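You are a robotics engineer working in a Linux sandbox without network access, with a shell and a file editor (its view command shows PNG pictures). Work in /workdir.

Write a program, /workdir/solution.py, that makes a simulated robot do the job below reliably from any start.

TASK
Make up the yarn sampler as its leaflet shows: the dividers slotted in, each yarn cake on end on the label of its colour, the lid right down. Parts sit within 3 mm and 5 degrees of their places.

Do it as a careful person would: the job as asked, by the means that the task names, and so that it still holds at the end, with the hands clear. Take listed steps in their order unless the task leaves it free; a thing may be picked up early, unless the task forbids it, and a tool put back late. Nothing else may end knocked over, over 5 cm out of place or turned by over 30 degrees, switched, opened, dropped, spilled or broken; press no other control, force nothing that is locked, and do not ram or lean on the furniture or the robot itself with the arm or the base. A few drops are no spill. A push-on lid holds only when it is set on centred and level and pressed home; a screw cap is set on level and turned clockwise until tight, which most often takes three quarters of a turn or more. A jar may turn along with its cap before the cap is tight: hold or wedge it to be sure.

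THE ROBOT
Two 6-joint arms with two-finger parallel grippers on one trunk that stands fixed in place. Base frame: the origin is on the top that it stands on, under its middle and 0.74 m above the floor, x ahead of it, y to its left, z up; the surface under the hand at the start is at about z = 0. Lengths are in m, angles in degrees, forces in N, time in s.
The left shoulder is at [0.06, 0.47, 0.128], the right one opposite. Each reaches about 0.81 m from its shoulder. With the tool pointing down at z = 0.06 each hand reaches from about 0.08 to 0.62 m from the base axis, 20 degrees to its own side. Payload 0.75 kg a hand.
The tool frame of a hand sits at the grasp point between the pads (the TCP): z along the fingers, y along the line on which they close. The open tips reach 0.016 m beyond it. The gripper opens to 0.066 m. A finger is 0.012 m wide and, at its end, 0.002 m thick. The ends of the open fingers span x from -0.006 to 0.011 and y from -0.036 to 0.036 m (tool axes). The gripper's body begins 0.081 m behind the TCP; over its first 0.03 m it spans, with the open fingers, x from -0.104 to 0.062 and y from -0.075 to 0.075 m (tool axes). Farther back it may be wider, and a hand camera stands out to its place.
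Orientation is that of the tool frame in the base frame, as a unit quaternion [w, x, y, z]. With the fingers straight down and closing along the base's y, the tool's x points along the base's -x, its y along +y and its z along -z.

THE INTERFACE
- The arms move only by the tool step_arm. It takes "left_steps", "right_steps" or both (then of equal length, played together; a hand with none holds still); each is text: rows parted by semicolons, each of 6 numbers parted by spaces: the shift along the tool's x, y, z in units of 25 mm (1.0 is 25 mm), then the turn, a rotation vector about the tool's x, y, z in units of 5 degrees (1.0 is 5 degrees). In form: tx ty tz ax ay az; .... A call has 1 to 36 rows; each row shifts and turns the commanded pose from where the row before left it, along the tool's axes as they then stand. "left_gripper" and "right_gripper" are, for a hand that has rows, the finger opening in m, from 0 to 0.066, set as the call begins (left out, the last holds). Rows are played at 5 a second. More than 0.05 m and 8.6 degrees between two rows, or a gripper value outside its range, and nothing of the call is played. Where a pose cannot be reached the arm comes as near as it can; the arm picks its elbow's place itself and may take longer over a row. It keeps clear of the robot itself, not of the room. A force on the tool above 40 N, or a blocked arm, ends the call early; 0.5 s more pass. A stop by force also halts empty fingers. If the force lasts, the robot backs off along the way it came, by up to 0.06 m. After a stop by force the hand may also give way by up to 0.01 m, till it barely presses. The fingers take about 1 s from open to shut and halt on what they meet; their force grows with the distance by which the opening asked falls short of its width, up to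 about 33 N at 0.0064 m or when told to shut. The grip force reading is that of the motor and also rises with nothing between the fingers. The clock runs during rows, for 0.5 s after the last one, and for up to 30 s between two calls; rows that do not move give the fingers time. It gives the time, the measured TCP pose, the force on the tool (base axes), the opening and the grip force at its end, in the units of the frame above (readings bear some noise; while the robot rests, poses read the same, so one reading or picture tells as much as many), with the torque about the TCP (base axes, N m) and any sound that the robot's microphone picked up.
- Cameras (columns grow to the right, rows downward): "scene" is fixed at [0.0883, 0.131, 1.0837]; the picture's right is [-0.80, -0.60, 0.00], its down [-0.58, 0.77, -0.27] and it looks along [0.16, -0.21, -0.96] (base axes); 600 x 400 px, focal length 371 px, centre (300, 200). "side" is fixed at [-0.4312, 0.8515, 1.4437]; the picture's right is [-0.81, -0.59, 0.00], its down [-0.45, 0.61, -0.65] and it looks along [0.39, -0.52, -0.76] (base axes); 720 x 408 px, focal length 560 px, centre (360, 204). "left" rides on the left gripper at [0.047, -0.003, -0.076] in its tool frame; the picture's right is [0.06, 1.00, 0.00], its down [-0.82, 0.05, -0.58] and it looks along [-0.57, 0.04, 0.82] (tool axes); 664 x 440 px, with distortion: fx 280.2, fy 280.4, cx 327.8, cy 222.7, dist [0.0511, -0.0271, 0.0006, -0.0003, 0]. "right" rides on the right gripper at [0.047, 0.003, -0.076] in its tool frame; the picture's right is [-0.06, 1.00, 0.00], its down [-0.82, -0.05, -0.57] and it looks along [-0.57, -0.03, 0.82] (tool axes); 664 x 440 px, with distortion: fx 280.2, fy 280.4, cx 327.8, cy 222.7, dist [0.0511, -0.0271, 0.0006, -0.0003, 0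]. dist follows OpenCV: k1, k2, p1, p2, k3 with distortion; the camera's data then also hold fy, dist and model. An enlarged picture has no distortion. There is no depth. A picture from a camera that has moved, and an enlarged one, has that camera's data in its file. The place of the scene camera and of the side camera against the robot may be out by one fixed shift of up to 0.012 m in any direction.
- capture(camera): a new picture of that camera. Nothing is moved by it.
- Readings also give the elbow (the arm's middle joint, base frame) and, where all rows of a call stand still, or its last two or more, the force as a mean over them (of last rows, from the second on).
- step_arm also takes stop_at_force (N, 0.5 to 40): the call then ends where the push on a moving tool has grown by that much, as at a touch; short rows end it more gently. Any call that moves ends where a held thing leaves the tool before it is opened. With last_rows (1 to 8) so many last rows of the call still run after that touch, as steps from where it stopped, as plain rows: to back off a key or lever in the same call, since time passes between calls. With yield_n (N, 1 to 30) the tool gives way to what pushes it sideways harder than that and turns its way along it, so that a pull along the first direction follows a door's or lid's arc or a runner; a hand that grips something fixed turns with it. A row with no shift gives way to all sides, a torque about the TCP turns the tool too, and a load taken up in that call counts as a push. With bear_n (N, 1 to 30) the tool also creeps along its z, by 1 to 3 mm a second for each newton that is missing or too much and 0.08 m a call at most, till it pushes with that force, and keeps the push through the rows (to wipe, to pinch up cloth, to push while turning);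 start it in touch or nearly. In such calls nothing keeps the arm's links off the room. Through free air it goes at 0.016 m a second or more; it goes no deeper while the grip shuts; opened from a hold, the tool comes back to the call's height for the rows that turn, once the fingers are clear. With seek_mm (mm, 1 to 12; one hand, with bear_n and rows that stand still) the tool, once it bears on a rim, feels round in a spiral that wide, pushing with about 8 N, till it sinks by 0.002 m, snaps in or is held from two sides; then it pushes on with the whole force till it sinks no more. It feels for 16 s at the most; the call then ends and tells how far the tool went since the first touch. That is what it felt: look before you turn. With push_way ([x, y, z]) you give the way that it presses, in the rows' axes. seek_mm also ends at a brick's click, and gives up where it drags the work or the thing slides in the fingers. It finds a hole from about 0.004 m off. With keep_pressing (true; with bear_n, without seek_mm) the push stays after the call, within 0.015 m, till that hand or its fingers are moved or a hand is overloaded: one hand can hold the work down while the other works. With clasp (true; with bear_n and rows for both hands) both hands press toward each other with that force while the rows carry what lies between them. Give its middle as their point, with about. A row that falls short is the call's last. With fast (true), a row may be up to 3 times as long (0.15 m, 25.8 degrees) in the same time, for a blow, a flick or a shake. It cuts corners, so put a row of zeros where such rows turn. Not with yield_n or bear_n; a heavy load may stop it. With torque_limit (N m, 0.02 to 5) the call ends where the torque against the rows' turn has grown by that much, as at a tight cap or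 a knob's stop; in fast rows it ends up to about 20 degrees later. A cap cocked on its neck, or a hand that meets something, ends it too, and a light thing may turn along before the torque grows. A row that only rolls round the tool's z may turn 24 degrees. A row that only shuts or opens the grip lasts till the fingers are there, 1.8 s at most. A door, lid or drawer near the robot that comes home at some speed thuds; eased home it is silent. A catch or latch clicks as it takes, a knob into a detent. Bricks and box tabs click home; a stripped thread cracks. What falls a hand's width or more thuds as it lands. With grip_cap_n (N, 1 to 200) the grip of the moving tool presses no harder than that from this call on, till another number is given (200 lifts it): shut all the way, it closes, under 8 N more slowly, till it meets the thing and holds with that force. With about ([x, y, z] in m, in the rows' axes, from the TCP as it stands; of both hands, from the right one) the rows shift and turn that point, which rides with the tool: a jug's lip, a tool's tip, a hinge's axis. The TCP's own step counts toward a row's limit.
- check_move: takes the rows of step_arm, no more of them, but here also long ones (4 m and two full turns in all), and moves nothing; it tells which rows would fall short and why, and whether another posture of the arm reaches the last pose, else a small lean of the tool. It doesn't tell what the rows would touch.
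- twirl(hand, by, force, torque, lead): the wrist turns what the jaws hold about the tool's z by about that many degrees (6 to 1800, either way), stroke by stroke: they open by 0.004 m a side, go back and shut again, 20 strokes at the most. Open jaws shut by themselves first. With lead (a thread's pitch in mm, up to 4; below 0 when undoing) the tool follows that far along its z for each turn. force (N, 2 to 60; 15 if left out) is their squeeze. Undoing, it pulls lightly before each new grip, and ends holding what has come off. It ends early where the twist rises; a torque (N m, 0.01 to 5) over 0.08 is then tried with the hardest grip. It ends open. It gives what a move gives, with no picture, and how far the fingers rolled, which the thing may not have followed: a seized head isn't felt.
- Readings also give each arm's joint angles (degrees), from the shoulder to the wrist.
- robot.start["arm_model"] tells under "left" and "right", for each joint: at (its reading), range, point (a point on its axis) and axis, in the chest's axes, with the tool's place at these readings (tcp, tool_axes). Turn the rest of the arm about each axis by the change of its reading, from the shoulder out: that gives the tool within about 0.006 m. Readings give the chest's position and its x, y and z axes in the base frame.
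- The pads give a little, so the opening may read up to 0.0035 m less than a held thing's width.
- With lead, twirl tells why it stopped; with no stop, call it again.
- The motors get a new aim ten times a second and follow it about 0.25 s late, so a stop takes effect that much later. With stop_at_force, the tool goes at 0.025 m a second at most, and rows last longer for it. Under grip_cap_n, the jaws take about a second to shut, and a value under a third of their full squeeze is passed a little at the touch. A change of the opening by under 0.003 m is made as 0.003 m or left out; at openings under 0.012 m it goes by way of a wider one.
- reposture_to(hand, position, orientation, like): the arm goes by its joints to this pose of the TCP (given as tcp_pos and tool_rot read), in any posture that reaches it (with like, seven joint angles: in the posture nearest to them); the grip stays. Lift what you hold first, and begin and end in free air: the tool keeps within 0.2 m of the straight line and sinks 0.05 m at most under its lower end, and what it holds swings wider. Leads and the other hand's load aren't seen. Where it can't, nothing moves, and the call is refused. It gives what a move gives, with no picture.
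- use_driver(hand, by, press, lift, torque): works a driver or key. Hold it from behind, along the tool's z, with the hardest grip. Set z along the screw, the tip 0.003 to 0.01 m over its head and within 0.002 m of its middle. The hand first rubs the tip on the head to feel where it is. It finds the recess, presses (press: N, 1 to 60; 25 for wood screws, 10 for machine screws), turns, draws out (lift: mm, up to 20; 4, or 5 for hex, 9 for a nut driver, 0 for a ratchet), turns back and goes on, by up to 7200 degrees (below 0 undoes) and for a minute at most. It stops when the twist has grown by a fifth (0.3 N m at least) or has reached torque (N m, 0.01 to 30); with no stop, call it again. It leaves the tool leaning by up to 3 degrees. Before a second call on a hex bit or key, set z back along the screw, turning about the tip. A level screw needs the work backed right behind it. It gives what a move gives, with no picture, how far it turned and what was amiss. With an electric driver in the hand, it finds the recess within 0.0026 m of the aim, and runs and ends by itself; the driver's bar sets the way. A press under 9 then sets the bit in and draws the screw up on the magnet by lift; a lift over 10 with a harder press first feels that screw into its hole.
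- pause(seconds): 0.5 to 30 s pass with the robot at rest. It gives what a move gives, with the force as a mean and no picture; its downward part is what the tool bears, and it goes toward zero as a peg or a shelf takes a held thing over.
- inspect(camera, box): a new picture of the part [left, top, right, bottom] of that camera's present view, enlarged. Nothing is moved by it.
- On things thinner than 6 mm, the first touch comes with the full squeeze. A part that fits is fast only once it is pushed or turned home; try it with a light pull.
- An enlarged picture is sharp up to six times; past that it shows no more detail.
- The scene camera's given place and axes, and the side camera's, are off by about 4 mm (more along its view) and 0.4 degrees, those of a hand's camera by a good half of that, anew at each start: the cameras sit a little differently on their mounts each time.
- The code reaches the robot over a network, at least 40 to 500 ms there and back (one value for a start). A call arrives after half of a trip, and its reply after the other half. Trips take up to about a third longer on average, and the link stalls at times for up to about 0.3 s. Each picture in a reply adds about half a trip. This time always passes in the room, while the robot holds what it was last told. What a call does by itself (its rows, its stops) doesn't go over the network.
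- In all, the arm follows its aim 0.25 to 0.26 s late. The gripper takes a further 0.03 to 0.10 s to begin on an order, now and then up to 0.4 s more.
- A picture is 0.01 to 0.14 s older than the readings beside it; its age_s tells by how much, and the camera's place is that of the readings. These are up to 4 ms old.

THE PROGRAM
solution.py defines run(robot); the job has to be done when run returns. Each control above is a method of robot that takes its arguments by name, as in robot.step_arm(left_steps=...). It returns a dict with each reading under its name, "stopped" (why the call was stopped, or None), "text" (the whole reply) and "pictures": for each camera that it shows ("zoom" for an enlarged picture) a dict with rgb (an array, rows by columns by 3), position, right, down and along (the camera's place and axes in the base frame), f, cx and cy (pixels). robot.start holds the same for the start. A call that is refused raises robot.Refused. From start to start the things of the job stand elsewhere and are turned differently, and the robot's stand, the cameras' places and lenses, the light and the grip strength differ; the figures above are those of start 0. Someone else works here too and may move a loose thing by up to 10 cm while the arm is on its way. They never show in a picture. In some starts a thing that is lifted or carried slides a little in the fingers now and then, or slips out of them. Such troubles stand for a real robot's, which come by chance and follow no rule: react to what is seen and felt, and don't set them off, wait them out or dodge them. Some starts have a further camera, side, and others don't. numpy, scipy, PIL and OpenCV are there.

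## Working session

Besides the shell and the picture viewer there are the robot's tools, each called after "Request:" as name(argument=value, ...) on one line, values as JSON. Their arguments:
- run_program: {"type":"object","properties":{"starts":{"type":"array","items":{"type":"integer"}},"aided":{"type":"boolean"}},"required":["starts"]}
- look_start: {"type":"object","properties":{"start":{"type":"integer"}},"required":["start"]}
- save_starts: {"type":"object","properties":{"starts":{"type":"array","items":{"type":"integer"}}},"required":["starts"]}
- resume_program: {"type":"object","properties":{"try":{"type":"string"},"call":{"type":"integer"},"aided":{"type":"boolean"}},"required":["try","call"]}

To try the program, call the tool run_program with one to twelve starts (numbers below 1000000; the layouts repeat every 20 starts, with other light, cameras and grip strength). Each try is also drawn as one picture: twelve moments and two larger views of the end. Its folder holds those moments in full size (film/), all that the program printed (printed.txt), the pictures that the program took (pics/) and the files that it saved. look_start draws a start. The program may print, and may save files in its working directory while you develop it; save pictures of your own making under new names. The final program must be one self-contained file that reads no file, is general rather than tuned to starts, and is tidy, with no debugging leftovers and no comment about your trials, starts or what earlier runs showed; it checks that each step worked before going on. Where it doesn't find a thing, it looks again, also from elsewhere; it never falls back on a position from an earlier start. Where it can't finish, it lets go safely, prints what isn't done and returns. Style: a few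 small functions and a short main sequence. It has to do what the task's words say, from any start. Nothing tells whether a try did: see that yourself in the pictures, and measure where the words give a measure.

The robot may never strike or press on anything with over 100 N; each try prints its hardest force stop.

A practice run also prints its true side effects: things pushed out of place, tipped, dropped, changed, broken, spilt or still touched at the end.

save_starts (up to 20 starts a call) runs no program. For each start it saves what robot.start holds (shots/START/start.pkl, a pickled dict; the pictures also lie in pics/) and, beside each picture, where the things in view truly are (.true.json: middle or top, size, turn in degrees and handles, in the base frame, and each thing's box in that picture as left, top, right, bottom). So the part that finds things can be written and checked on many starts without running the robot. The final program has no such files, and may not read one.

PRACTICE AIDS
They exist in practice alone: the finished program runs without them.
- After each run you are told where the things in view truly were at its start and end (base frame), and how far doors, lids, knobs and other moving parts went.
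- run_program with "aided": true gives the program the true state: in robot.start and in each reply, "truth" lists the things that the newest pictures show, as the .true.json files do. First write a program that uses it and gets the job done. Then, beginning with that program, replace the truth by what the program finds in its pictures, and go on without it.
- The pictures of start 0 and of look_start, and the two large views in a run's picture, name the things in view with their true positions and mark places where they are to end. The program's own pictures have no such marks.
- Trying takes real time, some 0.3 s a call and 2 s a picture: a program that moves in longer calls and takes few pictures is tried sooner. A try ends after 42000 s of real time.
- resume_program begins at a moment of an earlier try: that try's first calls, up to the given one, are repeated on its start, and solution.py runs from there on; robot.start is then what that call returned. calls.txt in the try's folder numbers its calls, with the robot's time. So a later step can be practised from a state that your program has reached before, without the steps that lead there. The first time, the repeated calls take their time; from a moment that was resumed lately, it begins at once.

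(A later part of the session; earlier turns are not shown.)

Request:
run_program(starts=[1,19,2,3])

```text
start 1: the program ran to its end; ended at 468 s after 270 calls; force stops 0; side effects: none; picture: runs/016_start1/film.png
truly, at the start (base frame, m): pale divider middle [0.198, 0.068, 0.027], turned -90.0 degrees; dark divider middle [0.475, 0.068, 0.027], turned -90.0 degrees; pale divider middle [0.198, -0.156, 0.027], turned -90.0 degrees; dark divider middle [0.475, -0.156, 0.027], turned -90.0 degrees; sample cake middle [0.333, -0.383, 0.033], turned -90.0 degrees; sample cake middle [0.415, -0.219, 0.033], turned -50.0 degrees; sample cake middle [0.251, -0.301, 0.033], turned -10.0 degrees; sample cake middle [0.415, -0.383, 0.033], turned 30.0 degrees; sample cake middle [0.251, -0.219, 0.033], turned 70.0 degrees; sample cake middle [0.333, -0.219, 0.033], turned 110.0 degrees; sample cake middle [0.415, -0.301, 0.033], turned 150.0 degrees; sample cake middle [0.251, -0.383, 0.033], turned -170.0 degrees; sample cake middle [0.333, -0.301, 0.033], turned -130.0 degrees; sampler lid middle [0.335, 0.25, 0.041], turned -172.0 degrees; sampler box middle [0.335, -0.044, 0.028], turned -90.0 degrees; sampler board middle [0.34, -0.044, 0.011], turned -90.0 degrees
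truly, at the end (base frame, m): pale divider middle [0.304, -0.045, 0.032], turned -90.0 degrees; dark divider middle [0.334, -0.013, 0.032], turned 0.0 degrees; pale divider middle [0.364, -0.045, 0.032], turned -90.0 degrees; dark divider middle [0.334, -0.077, 0.032], turned -180.0 degrees; sample cake middle [0.333, -0.383, 0.033], turned -90.0 degrees; sample cake middle [0.415, -0.219, 0.033], turned -50.0 degrees; sample cake middle [0.251, -0.301, 0.033], turned -10.0 degrees; sample cake middle [0.415, -0.383, 0.033], turned 30.0 degrees; sample cake middle [0.251, -0.219, 0.033], turned 70.0 degrees; sample cake middle [0.333, -0.219, 0.033], turned 110.0 degrees; sample cake middle [0.415, -0.301, 0.033], turned 150.0 degrees; sample cake middle [0.251, -0.383, 0.033], turned -170.0 degrees; sample cake middle [0.333, -0.301, 0.033], turned -130.0 degrees; sampler lid middle [0.335, 0.25, 0.041], turned -172.0 degrees; yellow baby jumper middle [0.622, 0.741, 0.029], its own corners (two of the hem, then the upper outer ends) [[0.581, 0.812, 0.006], [0.688, 0.63, 0.009], [0.673, 0.77, 0.008], [0.665, 0.769, 0.005]], the middle of its top edge [0.659, 0.798, 0.019], 21% lying open; finishing basket middle [0.625, 0.725, 0.04], turned -90.0 degrees
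-0.01  0.07  0.62  0.1   0.14]
  released [-0.64  0.47  0.26  0.61  0.18  0.21]
== dark 211
    lid [  0.6  294.92  -2.8    0.69   0.49 -82.16] 0.94
    dividers dark [(array([ 140.11, -112.05,    0.01,    0.03,   -0.09,  -90.02]), np.float64(0.91)), (array([ 197.01, -140.77,    0.05,   -0.  ,   -0.03,   34.34]), np.float64(0.44)), (array([204.06,  -5.1 ,   0.28,   0.01,   0.04,  35.48]), np.float64(0.36)), (array([188.41,  26.02,  -0.05,  -0.04,   0.  , -15.85]), np.float64(0.36))]
    dividers dark [(array([ 141.55, -105.77,   -0.06,   -0.01,   -0.01,   90.  ]), np.float64(0.82))]
  picked dark right lean 4 width 0.0033 [ 0.09  0.    0.94  0.   -0.    0.  ]
    first share 0.68
    locate right 0.70 [-0.51  0.53 -0.69  0.06  0.15  0.23]
    locate left 0.79 [-0.22 -0.26  0.37 -0.01  0.01 -0.13]
    seen 0.85 vs expected [-6.04  0.04  1.8  -0.09 -0.07 -0.14]
  feet [-3.67 -0.58 34.58 -4.08 -0.11 46.48] [-0.3, -1.4, 1.0]
    first share 0.69
    locate right 0.68 [ 0.16 -0.08  0.05  0.01  0.02  0.  ]
    locate left 0.80 [-0.3  -0.08 -0.07  0.    0.04 -0.02]
    seen 0.84 vs expected [ 0.18 -0.04  0.17 -0.09 -0.03  0.  ]
  feet [ 2.67 -0.29 33.85  2.26 -0.53 45.88] [-3.9, -7.5, -0.2]
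    first share 0.55
    locate right 0.53 [-0.07  0.11  0.38  0.03  0.02  0.02]
    locate left 0.81 [ 0.17  0.08 -0.05  0.   -0.02 -0.04]
    seen 0.87 vs expected [ 0.    0.04  0.32  0.07 -0.42 -0.2 ]
  feet [ 0.32 -1.01 21.62 -0.27 -2.22 35.93] [8.5, 2.5, -5.1]
    first share 0.55
    locate right 0.52 [-0.12 -0.    0.23  0.03  0.07 -0.04]
    locate left 0.83 [-0.05 -0.04  0.03 -0.02 -0.01 -0.01]
    seen 0.85 vs expected [-0.09 -0.09 -0.34 -0.1  -0.19 -0.32]
  feet [-0.42 -1.22 21.66 -0.42 -0.95 21.43] [4.6, -3.6, -0.5]
    first share 0.48
    locate right 0.47 [-0.19 -0.19  0.28  0.   -0.06 -0.07]
    locate left 0.83 [-0.23  0.09 -0.26  0.02 -0.01 -0.02]
    seen 0.79 vs expected [ 0.17 -0.21  0.2  -0.39 -0.21  0.27]
  feet [ 0.27 -0.51 17.45  0.26  0.23 18.38] [5.1, 9.2, -0.6]
    first share 0.44
    locate right 0.45 [-0.36  0.11  0.2  -0.02  0.1  -0.06]
    locate left 0.83 [ 0.07  0.02  0.07 -0.02 -0.01  0.  ]
    seen 0.74 vs expected [-0.55 -0.04 -0.19 -0.25 -0.16  0.23]
  feet [-0.64 -0.88 -0.19 -0.64 -0.68 -0.09] [1.6, 1.9, 11.3]
    locate right 0.82 [-0.19 -0.12  0.05 -0.03  0.09 -0.06]
    locate left 0.81 [ 0.05  0.02  0.04 -0.02 -0.   -0.  ]
    seen 0.77 vs expected [-0.57 -0.16 -0.11 -0.34 -0.06  0.05]
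  released [-0.63 -0.56  0.02 -0.38  0.   -0.  ]

start 19: the program ran to its end; ended at 520 s after 250 calls; force stops 0; side effects: none; picture: runs/016_start19/film.png
truly, at the start (base frame, m): pale divider middle [0.198, 0.068, 0.027], turned -90.0 degrees; dark divider middle [0.475, 0.068, 0.027], turned -90.0 degrees; pale divider middle [0.198, -0.156, 0.027], turned -90.0 degrees; dark divider middle [0.475, -0.156, 0.027], turned -90.0 degrees; sample cake middle [0.333, -0.383, 0.033], turned -90.0 degrees; sample cake middle [0.415, -0.219, 0.033], turned -50.0 degrees; sample cake middle [0.251, -0.301, 0.033], turned -10.0 degrees; sample cake middle [0.415, -0.383, 0.033], turned 30.0 degrees; sample cake middle [0.251, -0.219, 0.033], turned 70.0 degrees; sample cake middle [0.333, -0.219, 0.033], turned 110.0 degrees; sample cake middle [0.415, -0.301, 0.033], turned 150.0 degrees; sample cake middle [0.251, -0.383, 0.033], turned -170.0 degrees; sample cake middle [0.333, -0.301, 0.033], turned -130.0 degrees; sampler lid middle [0.335, 0.221, 0.041], turned -90.0 degrees; yellow baby jumper middle [0.622, 0.741, 0.029], its own corners (two of the hem, then the upper outer ends) [[0.58, 0.812, 0.006], [0.688, 0.631, 0.009], [0.673, 0.771, 0.008], [0.665, 0.769, 0.005]], the middle of its top edge [0.659, 0.798, 0.019], 21% lying open; finishing basket middle [0.625, 0.725, 0.04], turned -90.0 degrees
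truly, at the end (base frame, m): pale divider middle [0.304, -0.044, 0.032], turned -90.0 degrees; dark divider middle [0.334, -0.012, 0.032], turned 0.0 degrees; pale divider middle [0.364, -0.044, 0.032], turned -90.0 degrees; dark divider middle [0.334, -0.076, 0.032], turned 180.0 degrees; sample cake middle [0.333, -0.383, 0.033], turned -90.0 degrees; sample cake middle [0.415, -0.219, 0.033], turned -50.0 degrees; sample cake middle [0.251, -0.301, 0.033], turned -10.0 degrees; sample cake middle [0.415, -0.383, 0.033], turned 30.0 degrees; sample cake middle [0.251, -0.219, 0.033], turned 70.0 degrees; sample cake middle [0.333, -0.219, 0.033], turned 110.0 degrees; sample cake middle [0.415, -0.301, 0.033], turned 150.0 degrees; sample cake middle [0.251, -0.383, 0.033], turned -170.0 degrees; sample cake middle [0.333, -0.301, 0.033], turned -130.0 degrees; sampler lid middle [0.335, 0.221, 0.041], turned -90.0 degrees; yellow baby jumper middle [0.622, 0.741, 0.029], its own corners (two of the hem, then the upper outer ends) [[0.58, 0.812, 0.006], [0.688, 0.631, 0.009], [0.673, 0.771, 0.008], [0.665, 0.769, 0.005]], the middle of its top edge [0.659, 0.798, 0.019], 21% lying open; finishing basket middle [0.625, 0.725, 0.04], turned -90.0 degrees
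 0.2   0.02  0.03 -0.01]
    locate left 0.84 [-0.07  0.   -0.05 -0.    0.02 -0.01]
    seen 0.73 vs expected [-0.84  0.05  0.15  0.13 -0.12 -0.05]
  feet [-1.59 -0.6  -0.15 -1.59 -0.51 -0.03] [1.3, 1.2, 9.2]
    locate right 0.85 [-0.38  0.2  -0.09 -0.01  0.03  0.06]
    locate left 0.84 [-0.04  0.13 -0.21  0.01  0.02 -0.01]
    seen 0.78 vs expected [ 0.31 -0.43  0.46 -0.58  0.04 -0.1 ]
  released [ 0.19 -0.24  0.08 -0.55  0.08 -0.11]
== dark 200
    lid [  0.5  265.44  -1.76   0.06  -0.17  -0.01] 0.98
    dividers dark [(array([140.3 , 111.96,   0.09,   0.08,  -0.09, -90.06]), np.float64(0.95)), (array([176.97,  39.22,   0.11,   0.01,   0.04, -57.06]), np.float64(0.15)), (array([169.36,   3.22,  -0.15,   0.02,  -0.01, -54.  ]), np.float64(0.17)), (array([ 183.35, -130.88,   -0.27,    0.03,    0.02,  -78.76]), np.float64(0.39))]
    dividers dark [(array([141.01, 111.17,  -0.23,  -0.  ,   0.03, -89.89]), np.float64(0.82))]
  picked dark left lean 8 width 0.0032 [-1.06  0.    0.91  0.   -0.    0.  ]
    locate left 0.78 [ 0.6   0.22 -0.68  0.03  0.09 -0.03]
    first share 0.49
    locate right 0.82 [ 1.25  0.15  1.72  0.1  -0.07 -0.06]
    seen 0.80 vs expected [-0.84  0.64  1.99  0.11 -0.13  0.1 ]
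  feet [ 2.2   0.42 33.31  1.79  0.26 45.31] [-5.0, 12.2, -1.9]
    locate left 0.70 [-0.24  0.39 -0.04  0.06  0.05  0.04]
    locate right 0.83 [-0.02 -0.15  0.   -0.02  0.01  0.02]
    seen 0.83 vs expected [-0.33 -0.11  0.08 -0.18  0.    0.55]
  feet [ 0.2   0.16 22.12 -0.26  2.25 34.51] [13.7, -11.9, -0.3]
    locate left 0.73 [ 0.18 -0.13  0.19 -0.02  0.03  0.02]
    locate right 0.81 [ 0.02 -0.14  0.1   0.   -0.01  0.01]
    seen 0.75 vs expected [ 0.36  0.06 -0.13  0.1  -0.99 -0.08]
  feet [-0.17  0.37 22.03 -0.21 -1.8  25.05] [0.4, 10.0, -2.0]
    locate left 0.75 [ 0.03 -0.25  0.04 -0.01  0.01  0.03]
    locate right 0.82 [-0.01 -0.08  0.08 -0.   -0.01  0.01]
    seen 0.80 vs expected [ 0.12  0.14 -0.24  0.31 -0.31 -0.09]
  feet [ 0.22  0.13 16.66  0.22 -0.43 17.65] [0.9, -3.0, 2.4]
    locate left 0.72 [-0.21 -0.25 -0.06 -0.02  0.03  0.02]
    locate right 0.79 [ 0.    0.08  0.09  0.01 -0.    0.01]
    seen 0.77 vs expected [-0.72  0.13  0.23  0.16 -0.04 -0.17]
  feet [-0.64  0.33  0.24 -0.64  0.55  0.04] [-3.1, 3.1, 5.4]
    locate left 0.81 [-0.01 -0.23 -0.15  0.01  0.01  0.01]
    locate right 0.81 [-0.    0.02  0.07  0.01 -0.    0.02]
    seen 0.78 vs expected [-1.18  0.47  0.54  0.4   0.18  0.25]
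  released [-0.61  0.18  0.32  0.4   0.15  0.23]

start 2: the program ran to its end; ended at 469 s after 261 calls; force stops 0; side effects: none; picture: runs/016_start2/film.png
truly, at the start (base frame, m): pale divider middle [0.198, 0.068, 0.027], turned -90.0 degrees; dark divider middle [0.475, 0.068, 0.027], turned -90.0 degrees; pale divider middle [0.198, -0.156, 0.027], turned -90.0 degrees; dark divider middle [0.475, -0.156, 0.027], turned -90.0 degrees; sample cake middle [0.333, -0.383, 0.033], turned -90.0 degrees; sample cake middle [0.415, -0.219, 0.033], turned -50.0 degrees; sample cake middle [0.251, -0.301, 0.033], turned -10.0 degrees; sample cake middle [0.415, -0.383, 0.033], turned 30.0 degrees; sample cake middle [0.251, -0.219, 0.033], turned 70.0 degrees; sample cake middle [0.333, -0.219, 0.033], turned 110.0 degrees; sample cake middle [0.425, -0.302, 0.033], turned -76.0 degrees; sample cake middle [0.251, -0.383, 0.033], turned -170.0 degrees; sample cake middle [0.333, -0.301, 0.033], turned -130.0 degrees; sampler lid middle [0.306, 0.305, 0.041], turned -156.0 degrees; sampler box middle [0.335, -0.044, 0.028], turned -90.0 degrees; sampler board middle [0.34, -0.044, 0.011], turned -90.0 degrees
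truly, at the end (base frame, m): pale divider middle [0.304, -0.045, 0.032], turned -90.0 degrees; dark divider middle [0.334, -0.012, 0.032], turned 0.0 degrees; pale divider middle [0.364, -0.045, 0.032], turned -90.0 degrees; dark divider middle [0.334, -0.076, 0.032], turned -180.0 degrees; sample cake middle [0.333, -0.383, 0.033], turned -90.0 degrees; sample cake middle [0.415, -0.219, 0.033], turned -50.0 degrees; sample cake middle [0.251, -0.301, 0.033], turned -10.0 degrees; sample cake middle [0.415, -0.383, 0.033], turned 30.0 degrees; sample cake middle [0.251, -0.219, 0.033], turned 70.0 degrees; sample cake middle [0.333, -0.219, 0.033], turned 110.0 degrees; sample cake middle [0.425, -0.302, 0.033], turned -76.0 degrees; sample cake middle [0.251, -0.383, 0.033], turned -170.0 degrees; sample cake middle [0.333, -0.301, 0.033], turned -130.0 degrees; sampler lid middle [0.306, 0.305, 0.041], turned -156.0 degrees; yellow baby jumper middle [0.622, 0.741, 0.029], its own corners (two of the hem, then the upper outer ends) [[0.58, 0.812, 0.006], [0.688, 0.631, 0.009], [0.673, 0.771, 0.008], [0.665, 0.769, 0.005]], the middle of its top edge [0.659, 0.798, 0.019], 21% lying open; finishing basket middle [0.625, 0.725, 0.04], turned -90.0 degrees
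4 -0.24  0.02  0.01 -0.04]
    locate right 0.84 [-0.05 -0.06 -0.03 -0.    0.01  0.  ]
    seen 0.72 vs expected [-0.21  0.44  0.45  0.22 -0.07  0.02]
  released [-0.53  0.37  0.15  0.26 -0.03 -0.02]
== dark 205
    lid [-28.55 349.14  -1.69   0.05  -0.17 -66.11] 0.99
    dividers dark [(array([ 140.42, -112.25,   -0.17,    0.15,   -0.13,  -89.99]), np.float64(0.84)), (array([ 184.21, -121.17,   -0.16,   -0.01,   -0.02,  -49.92]), np.float64(0.36)), (array([183.79, -52.79,  -0.01,   0.06,  -0.01, -12.57]), np.float64(0.37))]
    dividers dark [(array([ 141.23, -103.92,   -0.06,   -0.07,   -0.08,   89.83]), np.float64(0.81))]
  picked dark right lean 4 width 0.0031 [ 0.81  0.    1.8   0.   -0.    0.  ]
    first share 0.69
    locate right 0.68 [ 0.2  -0.04 -0.76 -0.02  0.18  0.03]
    first share 0.54
    locate left 0.77 [ 0.2  -0.67  1.22 -0.04 -0.13 -0.21]
    seen 0.81 vs expected [-7.99 -0.45  1.59 -0.73  0.09 -0.16]
  feet [-5.55  0.52 34.7  -5.93  0.03 46.26] [-0.1, -0.1, 2.1]
    locate right 0.79 [ 0.08 -0.03 -0.18  0.01  0.05 -0.  ]
    locate left 0.75 [-0.02  0.04  0.04 -0.    0.02 -0.02]
    seen 0.76 vs expected [ 0.92 -0.1   1.06 -0.3  -0.31  0.04]
  feet [ 3.31 -0.29 34.21  2.87 -0.68 46.62] [-1.4, -1.5, -4.4]
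    locate right 0.71 [ 0.11 -0.22  0.18  0.01  0.03 -0.01]
    locate left 0.78 [-0.06 -0.03  0.03 -0.01  0.03 -0.01]
    seen 0.82 vs expected [-0.33 -0.01 -0.02 -0.03  0.08 -0.25]
  feet [-0.17  0.49 24.81 -0.6   0.12 37.06] [10.1, 4.9, -1.7]
    locate right 0.71 [-0.32  0.21 -0.07  0.02  0.07 -0.  ]
    locate left 0.77 [ 0.03  0.07  0.06 -0.02  0.02 -0.  ]
    seen 0.79 vs expected [-0.13 -0.07 -0.16 -0.01 -0.09 -0.17]
  feet [-0.59  0.41 24.81 -0.59  0.02 23.91] [0.7, -6.1, 0.2]
    first share 0.65
    locate right 0.64 [-0.14 -0.09 -0.06 -0.    0.03  0.  ]
    locate left 0.78 [-0.15 -0.13  0.13 -0.02  0.01 -0.02]
    seen 0.75 vs expected [ 0.09  0.15  0.05 -0.15 -0.22  0.09]
  feet [ 0.38  0.55 18.89  0.38 -0.23 18.91] [1.1, -0.5, 4.1]
    first share 0.55
    locate right 0.55 [-0.6  -0.21  0.1  -0.02  0.05 -0.01]
    locate left 0.77 [-0.11 -0.09  0.04 -0.01 -0.   -0.03]
    seen 0.81 vs expected [-1.18 -0.11  0.11 -0.05  0.06  0.06]
  feet [-1.69 -0.37  0.36 -1.69 -0.71  0.12] [0.9, 1.5, 9.1]
    locate right 0.82 [ 0.15 -0.1  -0.08 -0.01  0.02 -0.02]
    locate left 0.78 [-0.02 -0.03 -0.04 -0.01  0.   -0.01]
    seen 0.78 vs expected [-0.18 -0.99  0.12 -0.75  0.04 -0.05]
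  released [ 0.15 -0.34  0.28 -0.69  0.06 -0.11]

start 3: the program ran to its end; ended at 422 s after 251 calls; force stops 0; side effects: none; picture: runs/016_start3/film.png
truly, at the start (base frame, m): pale divider middle [0.198, 0.068, 0.027], turned -90.0 degrees; dark divider middle [0.475, 0.068, 0.027], turned -90.0 degrees; pale divider middle [0.198, -0.156, 0.027], turned -90.0 degrees; dark divider middle [0.475, -0.156, 0.027], turned -90.0 degrees; sample cake middle [0.333, -0.383, 0.033], turned -90.0 degrees; sample cake middle [0.415, -0.219, 0.033], turned -50.0 degrees; sample cake middle [0.251, -0.301, 0.033], turned -10.0 degrees; sample cake middle [0.415, -0.383, 0.033], turned 30.0 degrees; sample cake middle [0.251, -0.219, 0.033], turned 70.0 degrees; sample cake middle [0.333, -0.219, 0.033], turned 110.0 degrees; sample cake middle [0.415, -0.301, 0.033], turned 150.0 degrees; sample cake middle [0.251, -0.383, 0.033], turned -170.0 degrees; sample cake middle [0.333, -0.301, 0.033], turned -130.0 degrees; sampler lid middle [0.281, 0.294, 0.041], turned -15.0 degrees; sampler box middle [0.335, -0.044, 0.028], turned -90.0 degrees; sampler board middle [0.34, -0.044, 0.011], turned -90.0 degrees
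truly, at the end (base frame, m): pale divider middle [0.304, -0.044, 0.032], turned -90.0 degrees; dark divider middle [0.334, -0.012, 0.032], turned 0.0 degrees; pale divider middle [0.364, -0.044, 0.032], turned -90.0 degrees; dark divider middle [0.334, -0.076, 0.032], turned -180.0 degrees; sample cake middle [0.333, -0.383, 0.033], turned -90.0 degrees; sample cake middle [0.415, -0.219, 0.033], turned -50.0 degrees; sample cake middle [0.251, -0.301, 0.033], turned -10.0 degrees; sample cake middle [0.415, -0.383, 0.033], turned 30.0 degrees; sample cake middle [0.251, -0.219, 0.033], turned 70.0 degrees; sample cake middle [0.333, -0.219, 0.033], turned 110.0 degrees; sample cake middle [0.415, -0.301, 0.033], turned 150.0 degrees; sample cake middle [0.251, -0.383, 0.033], turned -170.0 degrees; sample cake middle [0.333, -0.301, 0.033], turned -130.0 degrees; sampler lid middle [0.281, 0.294, 0.041], turned -15.0 degrees; yellow baby jumper middle [0.622, 0.741, 0.029], its own corners (two of the hem, then the upper outer ends) [[0.58, 0.812, 0.006], [0.688, 0.631, 0.009], [0.673, 0.771, 0.008], [0.665, 0.769, 0.005]], the middle of its top edge [0.659, 0.798, 0.019], 21% lying open; finishing basket middle [0.625, 0.725, 0.04], turned -90.0 degrees
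 seen 0.83 vs expected [-1.03  0.22  0.52  0.42  0.08  0.18]
  released [-0.62  0.33  0.19  0.47  0.17  0.12]
== dark 196
    lid [-58.61 337.98  -6.61  -7.12  -0.16 -15.76] 0.72
    dividers dark [(array([ 140.49, -112.09,   -0.13,    0.11,   -0.16,  -89.98]), np.float64(0.93)), (array([ 41.99, 301.51,   0.01,   0.09,   0.05,  74.88]), np.float64(0.58)), (array([184.43,   1.44,  -0.13,   0.  ,  -0.02,  33.43]), np.float64(0.24)), (array([200.08, -91.82,   0.4 ,  -0.04,   0.03, -36.96]), np.float64(0.41))]
    dividers dark [(array([ 141.67, -111.82,   -0.19,   -0.12,   -0.11,   89.63]), np.float64(0.67))]
  picked dark right lean 4 width 0.0031 [ 1.15  0.    1.75  0.   -0.    0.  ]
    first share 0.61
    locate right 0.72 [-0.13  0.87 -0.33  0.13  0.09  0.22]
    locate left 0.80 [ 0.2  -0.26  1.05 -0.08  0.04 -0.08]
    seen 0.81 vs expected [-1.91 -0.11  2.03 -0.41 -0.01 -0.11]
  feet [-0.09  0.7  35.52 -0.54  0.82 48.16] [0.0, 0.4, 2.7]
    locate right 0.78 [-0.14  0.15  0.16  0.03  0.02 -0.  ]
    locate left 0.81 [ 0.08  0.14  0.06  0.    0.05 -0.02]
    seen 0.79 vs expected [ 0.11 -0.17  0.32 -0.31 -0.02  0.01]
  feet [ 3.08 -0.24 34.29  2.67 -0.21 46.37] [0.5, -0.9, -2.4]
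    first share 0.66
    locate right 0.65 [-0.14 -0.05 -0.06  0.    0.05 -0.  ]
    locate left 0.82 [-0.07 -0.12  0.15 -0.02  0.03 -0.02]
    seen 0.87 vs expected [-0.08  0.02  0.    0.08 -0.06 -0.5 ]
  feet [ 0.14  0.91 23.34 -0.39 -0.91 36.83] [8.3, 2.8, -2.4]
    first share 0.60
    locate right 0.60 [ 0.12 -0.02 -0.23 -0.01  0.04  0.  ]
    locate left 0.82 [-0.01  0.02  0.06 -0.01  0.02 -0.01]
    seen 0.81 vs expected [-0.1   0.   -0.05  0.05 -0.01 -0.05]
  feet [-0.45  0.66 23.32 -0.46  1.15 22.21] [1.4, -4.3, 1.7]
    first share 0.57
    locate right 0.58 [-0.41  0.06 -0.01 -0.    0.02 -0.  ]
    locate left 0.82 [-0.11 -0.03  0.01 -0.01  0.01 -0.02]
    seen 0.80 vs expected [ 0.12  0.07  0.22 -0.16 -0.62  0.15]
  feet [ 0.49 -0.47 18.04  0.48  0.15 20.11] [4.2, 4.3, 1.0]
    first share 0.47
    locate right 0.46 [-0.28  0.05  0.37  0.01  0.04 -0.03]
    locate left 0.84 [-0.04 -0.   -0.07 -0.   -0.01 -0.03]
    seen 0.79 vs expected [-0.22 -0.15  0.06 -0.21  0.07  0.02]
  feet [-0.66 -0.59  0.22 -0.66 -0.38 -0.13] [-1.2, -0.4, 10.5]
    locate right 0.80 [-0.02 -0.26  0.17 -0.03  0.01 -0.06]
    locate left 0.82 [-0.12  0.01 -0.08 -0.   -0.   -0.03]
    seen 0.77 vs expected [-0.15  0.21 -0.19 -0.13  0.17  0.15]
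  released [-0.11 -0.04  0.08 -0.12  0.17  0.09]
```

```bash
cd /workdir && ls && ls src && cat mk.sh && cat src/a_base.py src/b_view.py
```

```text
ba.pkl
ba.py
cal13.pkl
k1.py
k2.py
k3.py
kin0.py
layouts.txt
lib0.py
mk.sh
mont.py
off.py
pics
runs
shots
shots.py
solution.py
src
src_old
start0
sweep.py
t1.py
t10.py
t11.py
t12.py
t13.py
t14.py
t15.py
t16.py
t17.py
t18.py
t19.py
t2.py
t20.py
t3.py
t4.py
t5.py
t6.py
t7.py
t8.py
t9.py
v
vis0.py
vs.py
a_base.py
b_view.py
c_find.py
d_arm.py
dev.py
e_bench.py
f_divider.py
g_lid.py
x1.py
x2.py
x3.py
x4.py
x5.py
x6.py
x7.py
#!/bin/bash
cd /workdir; cat src/[a-h]_*.py src/dev.py src/$1.py > solution.py; python -m pyflakes solution.py 2>/dev/null; python -c "import ast;ast.parse(open('solution.py').read())"
"""Makes up the yarn sampler: pale dividers, dark dividers, nine cakes, lid.

All places are kept in the box's frame: the origin lies on the board under the box's middle, x points
to the row that the leaflet fills first. Poses are 4 x 4 matrices, lengths metres.
"""
import functools
import itertools

import cv2
import numpy as np
from scipy.linalg import block_diag
from scipy.spatial.transform import Rotation

# The kit's measures.
BOARD = 0.011
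BOARD_HALF = np.array([0.17, 0.41])
FLOOR = 0.006
LEDGE = 0.0225
RIB_TOP = 0.029
LIP = 0.0344
INSIDE = np.array([0.088, 0.094])
LIP_OUTSIDE = np.array([0.0902, 0.0962])
OUTSIDE = np.array([0.0965, 0.1025])
PITCH = np.array([0.060, 0.064])
LABEL_RADIUS = 0.0209
DIVIDER_LENGTH = {"pale": 0.187, "dark": 0.175}
DIVIDER_HEIGHT = 0.032
DIVIDER_THICKNESS = 0.004
CAKE_RADIUS = 0.025
CAKE_HEIGHT = 0.044
LID_HEIGHT = 0.0383
LID_WALL = 0.0036
KNOB_RADIUS = 0.0118
KNOB_TOP = 0.059

# The widest opening, the middle of the pads in the tool's frame, and a height clear of all parts.
OPEN = 0.066
PADS = np.array([0.001, 0, 0.009])
CRUISE = 0.105
NO_FORCE = (0, 0, 0)
# Half the size of the area round the box in which parts are sought.
AREA = (0.19, 0.46)

# Each yarn's cell, in the leaflet's order, and its tint as (log red/green, log blue/green).
YARNS = {
    "red": ((1, 1), (1.26, 0.13)), "orange": ((1, 0), (0.62, -0.70)), "yellow": ((1, -1), (0.21, -1.17)),
    "green": ((0, 1), (-0.43, -0.55)), "teal": ((0, 0), (-1.06, 0.08)), "blue": ((0, -1), (-0.44, 0.57)),
    "purple": ((-1, 1), (0.43, 0.75)), "pink": ((-1, 0), (0.47, 0.18)), "cream": ((-1, -1), (0.07, -0.14)),
}
GROUND_TINT = (-0.08, 0.05)
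WOOD_TINT = (0.10, -0.18)
BROWN_TINT = (0.26, -0.14)

inv = np.linalg.inv
norm = np.linalg.norm


class Setback(Exception):
    """A step did not work out as it should."""


# ---------------------------------------------------------------- poses

def pose(position=(0, 0, 0), rotation=np.eye(3)):
    result = np.eye(4)
    result[:3, :3], result[:3, 3] = rotation, position
    return result


def shift(x=0.0, y=0.0, z=0.0):
    return pose((x, y, z))


def turn(axis, degrees):
    return pose(rotation=Rotation.from_euler(axis, degrees, degrees=True).as_matrix())


def from_step(step):
    """The pose of a shift and a rotation vector."""
    return pose(step[:3], cv2.Rodrigues(np.array(step[3:6], float))[0])


def to_step(frame):
    return np.r_[frame[:3, 3], Rotation.from_matrix(frame[:3, :3]).as_rotvec()]


def from_axes(position, axes):
    u, _, v = np.linalg.svd(np.transpose(axes))
    return pose(position, u @ v)


def carry(frame, points):
    return np.asarray(points) @ frame[:3, :3].T + frame[:3, 3]


def heading(vector):
    return np.degrees(np.arctan2(vector[1], vector[0]))


def wrap(degrees, period=360.0):
    return (degrees + period / 2) % period - period / 2


def pointing_down(position, yaw, lean=0.0):
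    """A tool pose: the camera faces along yaw and the fingertips lean that way."""
    return shift(*position) @ turn("z", yaw) @ turn("y", 180 - lean)


def adjoint(frame):
    """Turns a small step in a frame's own axes into the same step about the origin."""
    rotation = frame[:3, :3]
    return np.block([[rotation, np.cross(frame[:3, 3], rotation.T).T], [np.zeros((3, 3)), rotation]])


def spread(metres, degrees):
    """The covariance of a pose step."""
    return np.diag(np.r_[np.broadcast_to(metres, 3), np.radians(np.broadcast_to(degrees, 3))] ** 2)


# ---------------------------------------------------------------- pictures

class View:
    """A picture with its camera. `given` is the camera's reported pose, `pose` its pose in the box's frame."""

    def __init__(self, picture):
        self.rgb = np.ascontiguousarray(picture["rgb"])
        self.image = cv2.GaussianBlur(self.rgb.astype(np.float32), (0, 0), 0.7)
        self.given = from_axes(picture["position"], [picture["right"], picture["down"], picture["along"]])
        self.pose = self.given
        self.focal = np.array([picture["f"], picture.get("fy", picture["f"])])
        self.centre = np.array([picture["cx"], picture["cy"]]) - 0.5
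        self.lens = np.array(picture.get("dist", np.zeros(5)), float)
        self.size = np.array(self.rgb.shape[1::-1])

    def project(self, points):
        local = (np.asarray(points) - self.pose[:3, 3]) @ self.pose[:3, :3]
        x, y = np.moveaxis(local[..., :2] / np.maximum(local[..., 2:], 1e-3), -1, 0)
        k1, k2, p1, p2 = self.lens[:4]
        r2 = np.minimum(x * x + y * y, 2.4)
        gain = 1 + k1 * r2 + k2 * r2 * r2
        bent = [x * gain + 2 * p1 * x * y + p2 * (r2 + 2 * x * x), y * gain + p1 * (r2 + 2 * y * y) + 2 * p2 * x * y]
        return np.stack(bent, -1) * self.focal + self.centre

    def shows(self, pixels, margin=3):
        return np.all((pixels >= margin) & (pixels < self.size - margin), -1)

    def frame_round(self, points):
        """The part of the picture to enlarge so that it holds the points."""
        pixels = self.project(points)
        half = self.size / 2 * np.clip(np.max(np.ptp(pixels, axis=0) / self.size), 1 / 6, 0.95)
        middle = np.clip((pixels.min(0) + pixels.max(0)) / 2, half, self.size - half)
        return np.round(np.r_[middle - half, middle + half]).tolist()

    def tint(self):
        """Log colour ratios for each pixel, with the camera's colour cast taken out."""
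        logs = np.log(self.image + 4)
        ratios = logs[..., [0, 2]] - logs[..., [1]]
        grey = (norm(ratios, axis=2) < 0.22) & (self.image.min(2) > 45) & (self.image.max(2) < 245)
        return ratios - (np.median(ratios[grey], 0) - np.float32([-0.05, 0.02]) if grey.sum() > 3000 else 0)

    def matches(self, points, tint):
        """For each point, how well it agrees with the tint and whether it is seen at all, from 0 to 1."""
        pixels = self.project(points)
        seen = np.float32(sample(self.image, pixels).max(-1) > 26)
        off = np.sum((sample(self.tint, pixels) - tint) ** 2, -1) / (0.07 + 0.22 * norm(tint)) ** 2
        return np.float32(np.stack([seen * np.exp(-off / 2), seen], -1))


def sample(image, pixels):
    """The image's values at an array of pixel positions; 0 outside of it."""
    flat = np.clip(pixels, -9, 9999).astype(np.float32).reshape(-1, 2)
    padded = np.resize(flat, (len(flat) // 1024 + 1, 1024, 2))
    values = cv2.remap(image, padded[..., 0], padded[..., 1], cv2.INTER_LINEAR)
    return values.reshape(-1, *image.shape[2:])[:len(flat)].reshape(*pixels.shape[:-1], *image.shape[2:])


# ---------------------------------------------------------------- shapes and their fit to pictures

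WIDE_REACHES = (10, 8, 8, 6, 6, 4, 4, 3, 2)


def line(start, end, spacing=0.004):
    """Samples of a straight edge: rows of a point and the edge's direction."""
    start, along = np.array(start, float), np.subtract(end, start)
    count = max(2, int(norm(along) / spacing))
    return np.array([[*(start + along * (i + 0.5) / count), *(along / norm(along))] for i in range(count)])


def circle(middle, radius, count=32):
    angles = np.linspace(0, 2 * np.pi, count, endpoint=False)
    outward = np.c_[np.cos(angles), np.sin(angles), 0 * angles]
    return np.c_[middle + radius * outward, np.cross((0, 0, 1), outward)]


def corners(half, z):
    return [(sx * half[0], sy * half[1], z) for sx, sy in ((1, 1), (-1, 1), (-1, -1), (1, -1))]


def rectangle(half, z):
    points = corners(half, z)
    return np.vstack([line(a, b) for a, b in zip(points, points[1:] + points[:1])])


def uprights(half, low, high):
    return np.vstack([line(a, b, 0.002) for a, b in zip(corners(half, low), corners(half, high))])


def block(low, high):
    """A solid that hides what lies behind it, as its middle's pose and its half sizes."""
    return shift(*np.add(low, high) / 2), np.abs(np.subtract(high, low)) / 2


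def walls(inner, outer, low, high):
    along_x = [block((-outer[0], s * inner[1], low), (outer[0], s * outer[1], high)) for s in (1, -1)]
    along_y = [block((s * inner[0], -outer[1], low), (s * outer[0], outer[1], high)) for s in (1, -1)]
    return along_x + along_y


class Shape:
    """Edges that show in pictures and the solids that may hide them."""

    def __init__(self, edges=(), solids=()):
        self.edges, self.solids = np.vstack([np.zeros((0, 6)), *edges]), list(solids)

    def __add__(self, other):
        return Shape([self.edges, other.edges], self.solids + other.solids)

    def at(self, frame):
        edges = np.c_[carry(frame, self.edges[:, :3]), self.edges[:, 3:] @ frame[:3, :3].T]
        return Shape([edges], [(frame @ middle, half) for middle, half in self.solids])


def hidden(points, eye, solids):
    """Which of the points have a solid between them and the eye."""
    result = np.zeros(len(points), bool)
    for middle, half in solids:
        starts, end = carry(inv(middle), points), carry(inv(middle), eye)
        rays = np.where(np.abs(end - starts) < 1e-9, 1e-9, end - starts)
        faces = np.array([(sign * (half - 0.0002) - starts) / rays for sign in (1, -1)])
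        enter, leave = faces.min(0).max(1), faces.max(0).min(1)
        result |= (enter < leave) & (leave > 0) & (enter < 1)
    return result


def seen_edges(view, shape, frame, others):
    """The shape's points that the view may show, with their pixels and the edges' normals there."""
    placed = shape.at(frame)
    points, along = placed.edges[:, :3], placed.edges[:, 3:]
    pixels = view.project(points)
    tangents = view.project(points + 1e-4 * along) - pixels
    normals = tangents[:, ::-1] * (1, -1) / (norm(tangents, axis=1, keepdims=True) + 1e-12)
    keep = view.shows(pixels) & ~hidden(points, view.pose[:3, 3], placed.solids + list(others))
    return shape.edges[keep, :3], pixels[keep], normals[keep]


def edge_profiles(view, pixels, normals, reach):
    """How sharply the colour changes across each edge sample, every half pixel out to reach."""
    offsets = np.arange(-np.ceil(reach) - 1, np.ceil(reach) + 1.1, 0.5)
    across = pixels[:, None] + offsets[:, None] * normals[:, None]
    tangents = (normals[:, ::-1] * (1, -1))[:, None]
    colours = sum(sample(view.image, across + k * tangents) for k in (-1, 0, 1)) / 3
    change = norm(colours[:, 2:] - colours[:, :-2], axis=2)
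    clear = (colours.max(2) > 22) & view.shows(across, 1)
    clear = cv2.erode(clear.astype(np.uint8), np.ones((1, 7), np.uint8))[:, 1:-1] if len(clear) else clear[:, 1:-1]
    return offsets[1:-1], change * clear


def edge_peaks(change):
    before, here, after = change[:, :-2], change[:, 1:-1], change[:, 2:]
    return (here >= before) & (here > after) & (here > 4) & (before > 0) & (after > 0)


def nearest_edges(view, pixels, normals, reach):
    """For each edge sample, how far off the likeliest edge lies in pixels, and whether there is one."""
    offsets, change = edge_profiles(view, pixels, normals, reach)
    before, here, after, peaks = change[:, :-2], change[:, 1:-1], change[:, 2:], edge_peaks(change)
    merit = peaks * here / (here + 15) * np.exp(-(offsets[1:-1] / reach) ** 2)
    best = np.arange(len(pixels)), merit.argmax(1)
    fraction = (before - after)[best] / np.minimum((before - 2 * here + after)[best], -1e-6)
    return offsets[1:-1][best[1]] + 0.25 * fraction, peaks[best]


def edge_slopes(view, points, frame, normals):
    """How many pixels each edge sample moves across its edge for each part of a pose step."""
    moved = np.array([view.project(carry(frame @ from_step(step), points)) for step in 1e-5 * np.eye(6)])
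    return ((moved - view.project(carry(frame, points))) * normals).sum(2).T / 1e-5


def fit(views, shape, expected, doubt, others=(), start=None, reaches=(4, 3, 2, 2, 1.5)):
    """Lays a shape on its edges in the views. Returns its pose, that pose's covariance and the share of
    its edges that were found."""
    frame = expected if start is None else start
    for reach in reaches:
        weight = inv(doubt)
        pull = weight @ to_step(inv(frame) @ expected)
        found = total = 0
        for view in views:
            points, pixels, normals = seen_edges(view, shape, frame, others)
            off, valid = nearest_edges(view, pixels, normals, reach)
            slopes = edge_slopes(view, points, frame, normals)
            trust = valid / (1 + (off / (0.35 * reach)) ** 2) ** 2 / 2
            weight = weight + slopes.T @ (slopes * trust[:, None])
            pull = pull + slopes.T @ (off * trust)
            found += np.sum(valid & (np.abs(off) < 0.8))
            total += np.sum(valid | (sample(view.image, pixels).max(1) > 35))
        frame = frame @ from_step(np.linalg.solve(weight, pull))
    return frame, inv(weight), found / max(total, 30)


def edge_table(views, shape, frame, others, reach):
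    """For each edge sample, the edges that lie across it out to reach, and its slopes."""
    tables, slopes = [], []
    for view in views:
        points, pixels, normals = seen_edges(view, shape, frame, others)
        change = edge_profiles(view, pixels, normals, reach)[1]
        tables.append(edge_peaks(change) * change[:, 1:-1] / (change[:, 1:-1] + 8))
        slopes.append(edge_slopes(view, points, frame, normals))
    return np.float32(np.vstack(tables)), np.vstack(slopes)


def best_fit(views, shape, expected, doubt, others=()):
    """Breeds poses all round the expected one for the best match with the edges, and fits from there."""
    random, root, start = np.random.default_rng(0), np.linalg.cholesky(doubt), expected
    for reach, blurs in ((60, (8, 6, 4, 3, 2, 2, 1.5, 1.5)), (45, (2, 2, 1.5, 1.5, 1.5, 1.5))):
        table, slopes = edge_table(views, shape, start, others, reach)
        if len(table) == 0:
            break
        origin, best = np.linalg.solve(root, to_step(inv(expected) @ start)), np.zeros((1, 6))
        for blur in blurs:
            merit = cv2.GaussianBlur(table, (2 * int(3 * blur) + 1, 1), blur) * blur * 2.5
            merit = np.minimum(merit, 0.9) - 0.5 * cv2.blur(merit, (int(8 * blur) + 1, 1))
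            sizes = random.choice([0, 1.5, 0.4, 0.1], (900, 6), p=[0.4, 0.2, 0.2, 0.2]) if len(best) > 1 or reach < 60 else 1.3
            steps = np.vstack([best, np.resize(best, (900, 6)) + sizes * random.normal(size=(900, 6))])
            columns = np.clip(2 * steps @ (slopes @ root).T + table.shape[1] / 2, 0, table.shape[1] - 1).astype(int)
            score = merit[np.arange(len(table)), columns].sum(1) - 0.5 * np.sum((origin + steps) ** 2, 1)
            best = steps[np.argsort(-score)[:45]]
        start = start @ from_step(root @ best[0])
    return fit(views, shape, expected, doubt, others, start, (2, 1.5, 1.5))
```

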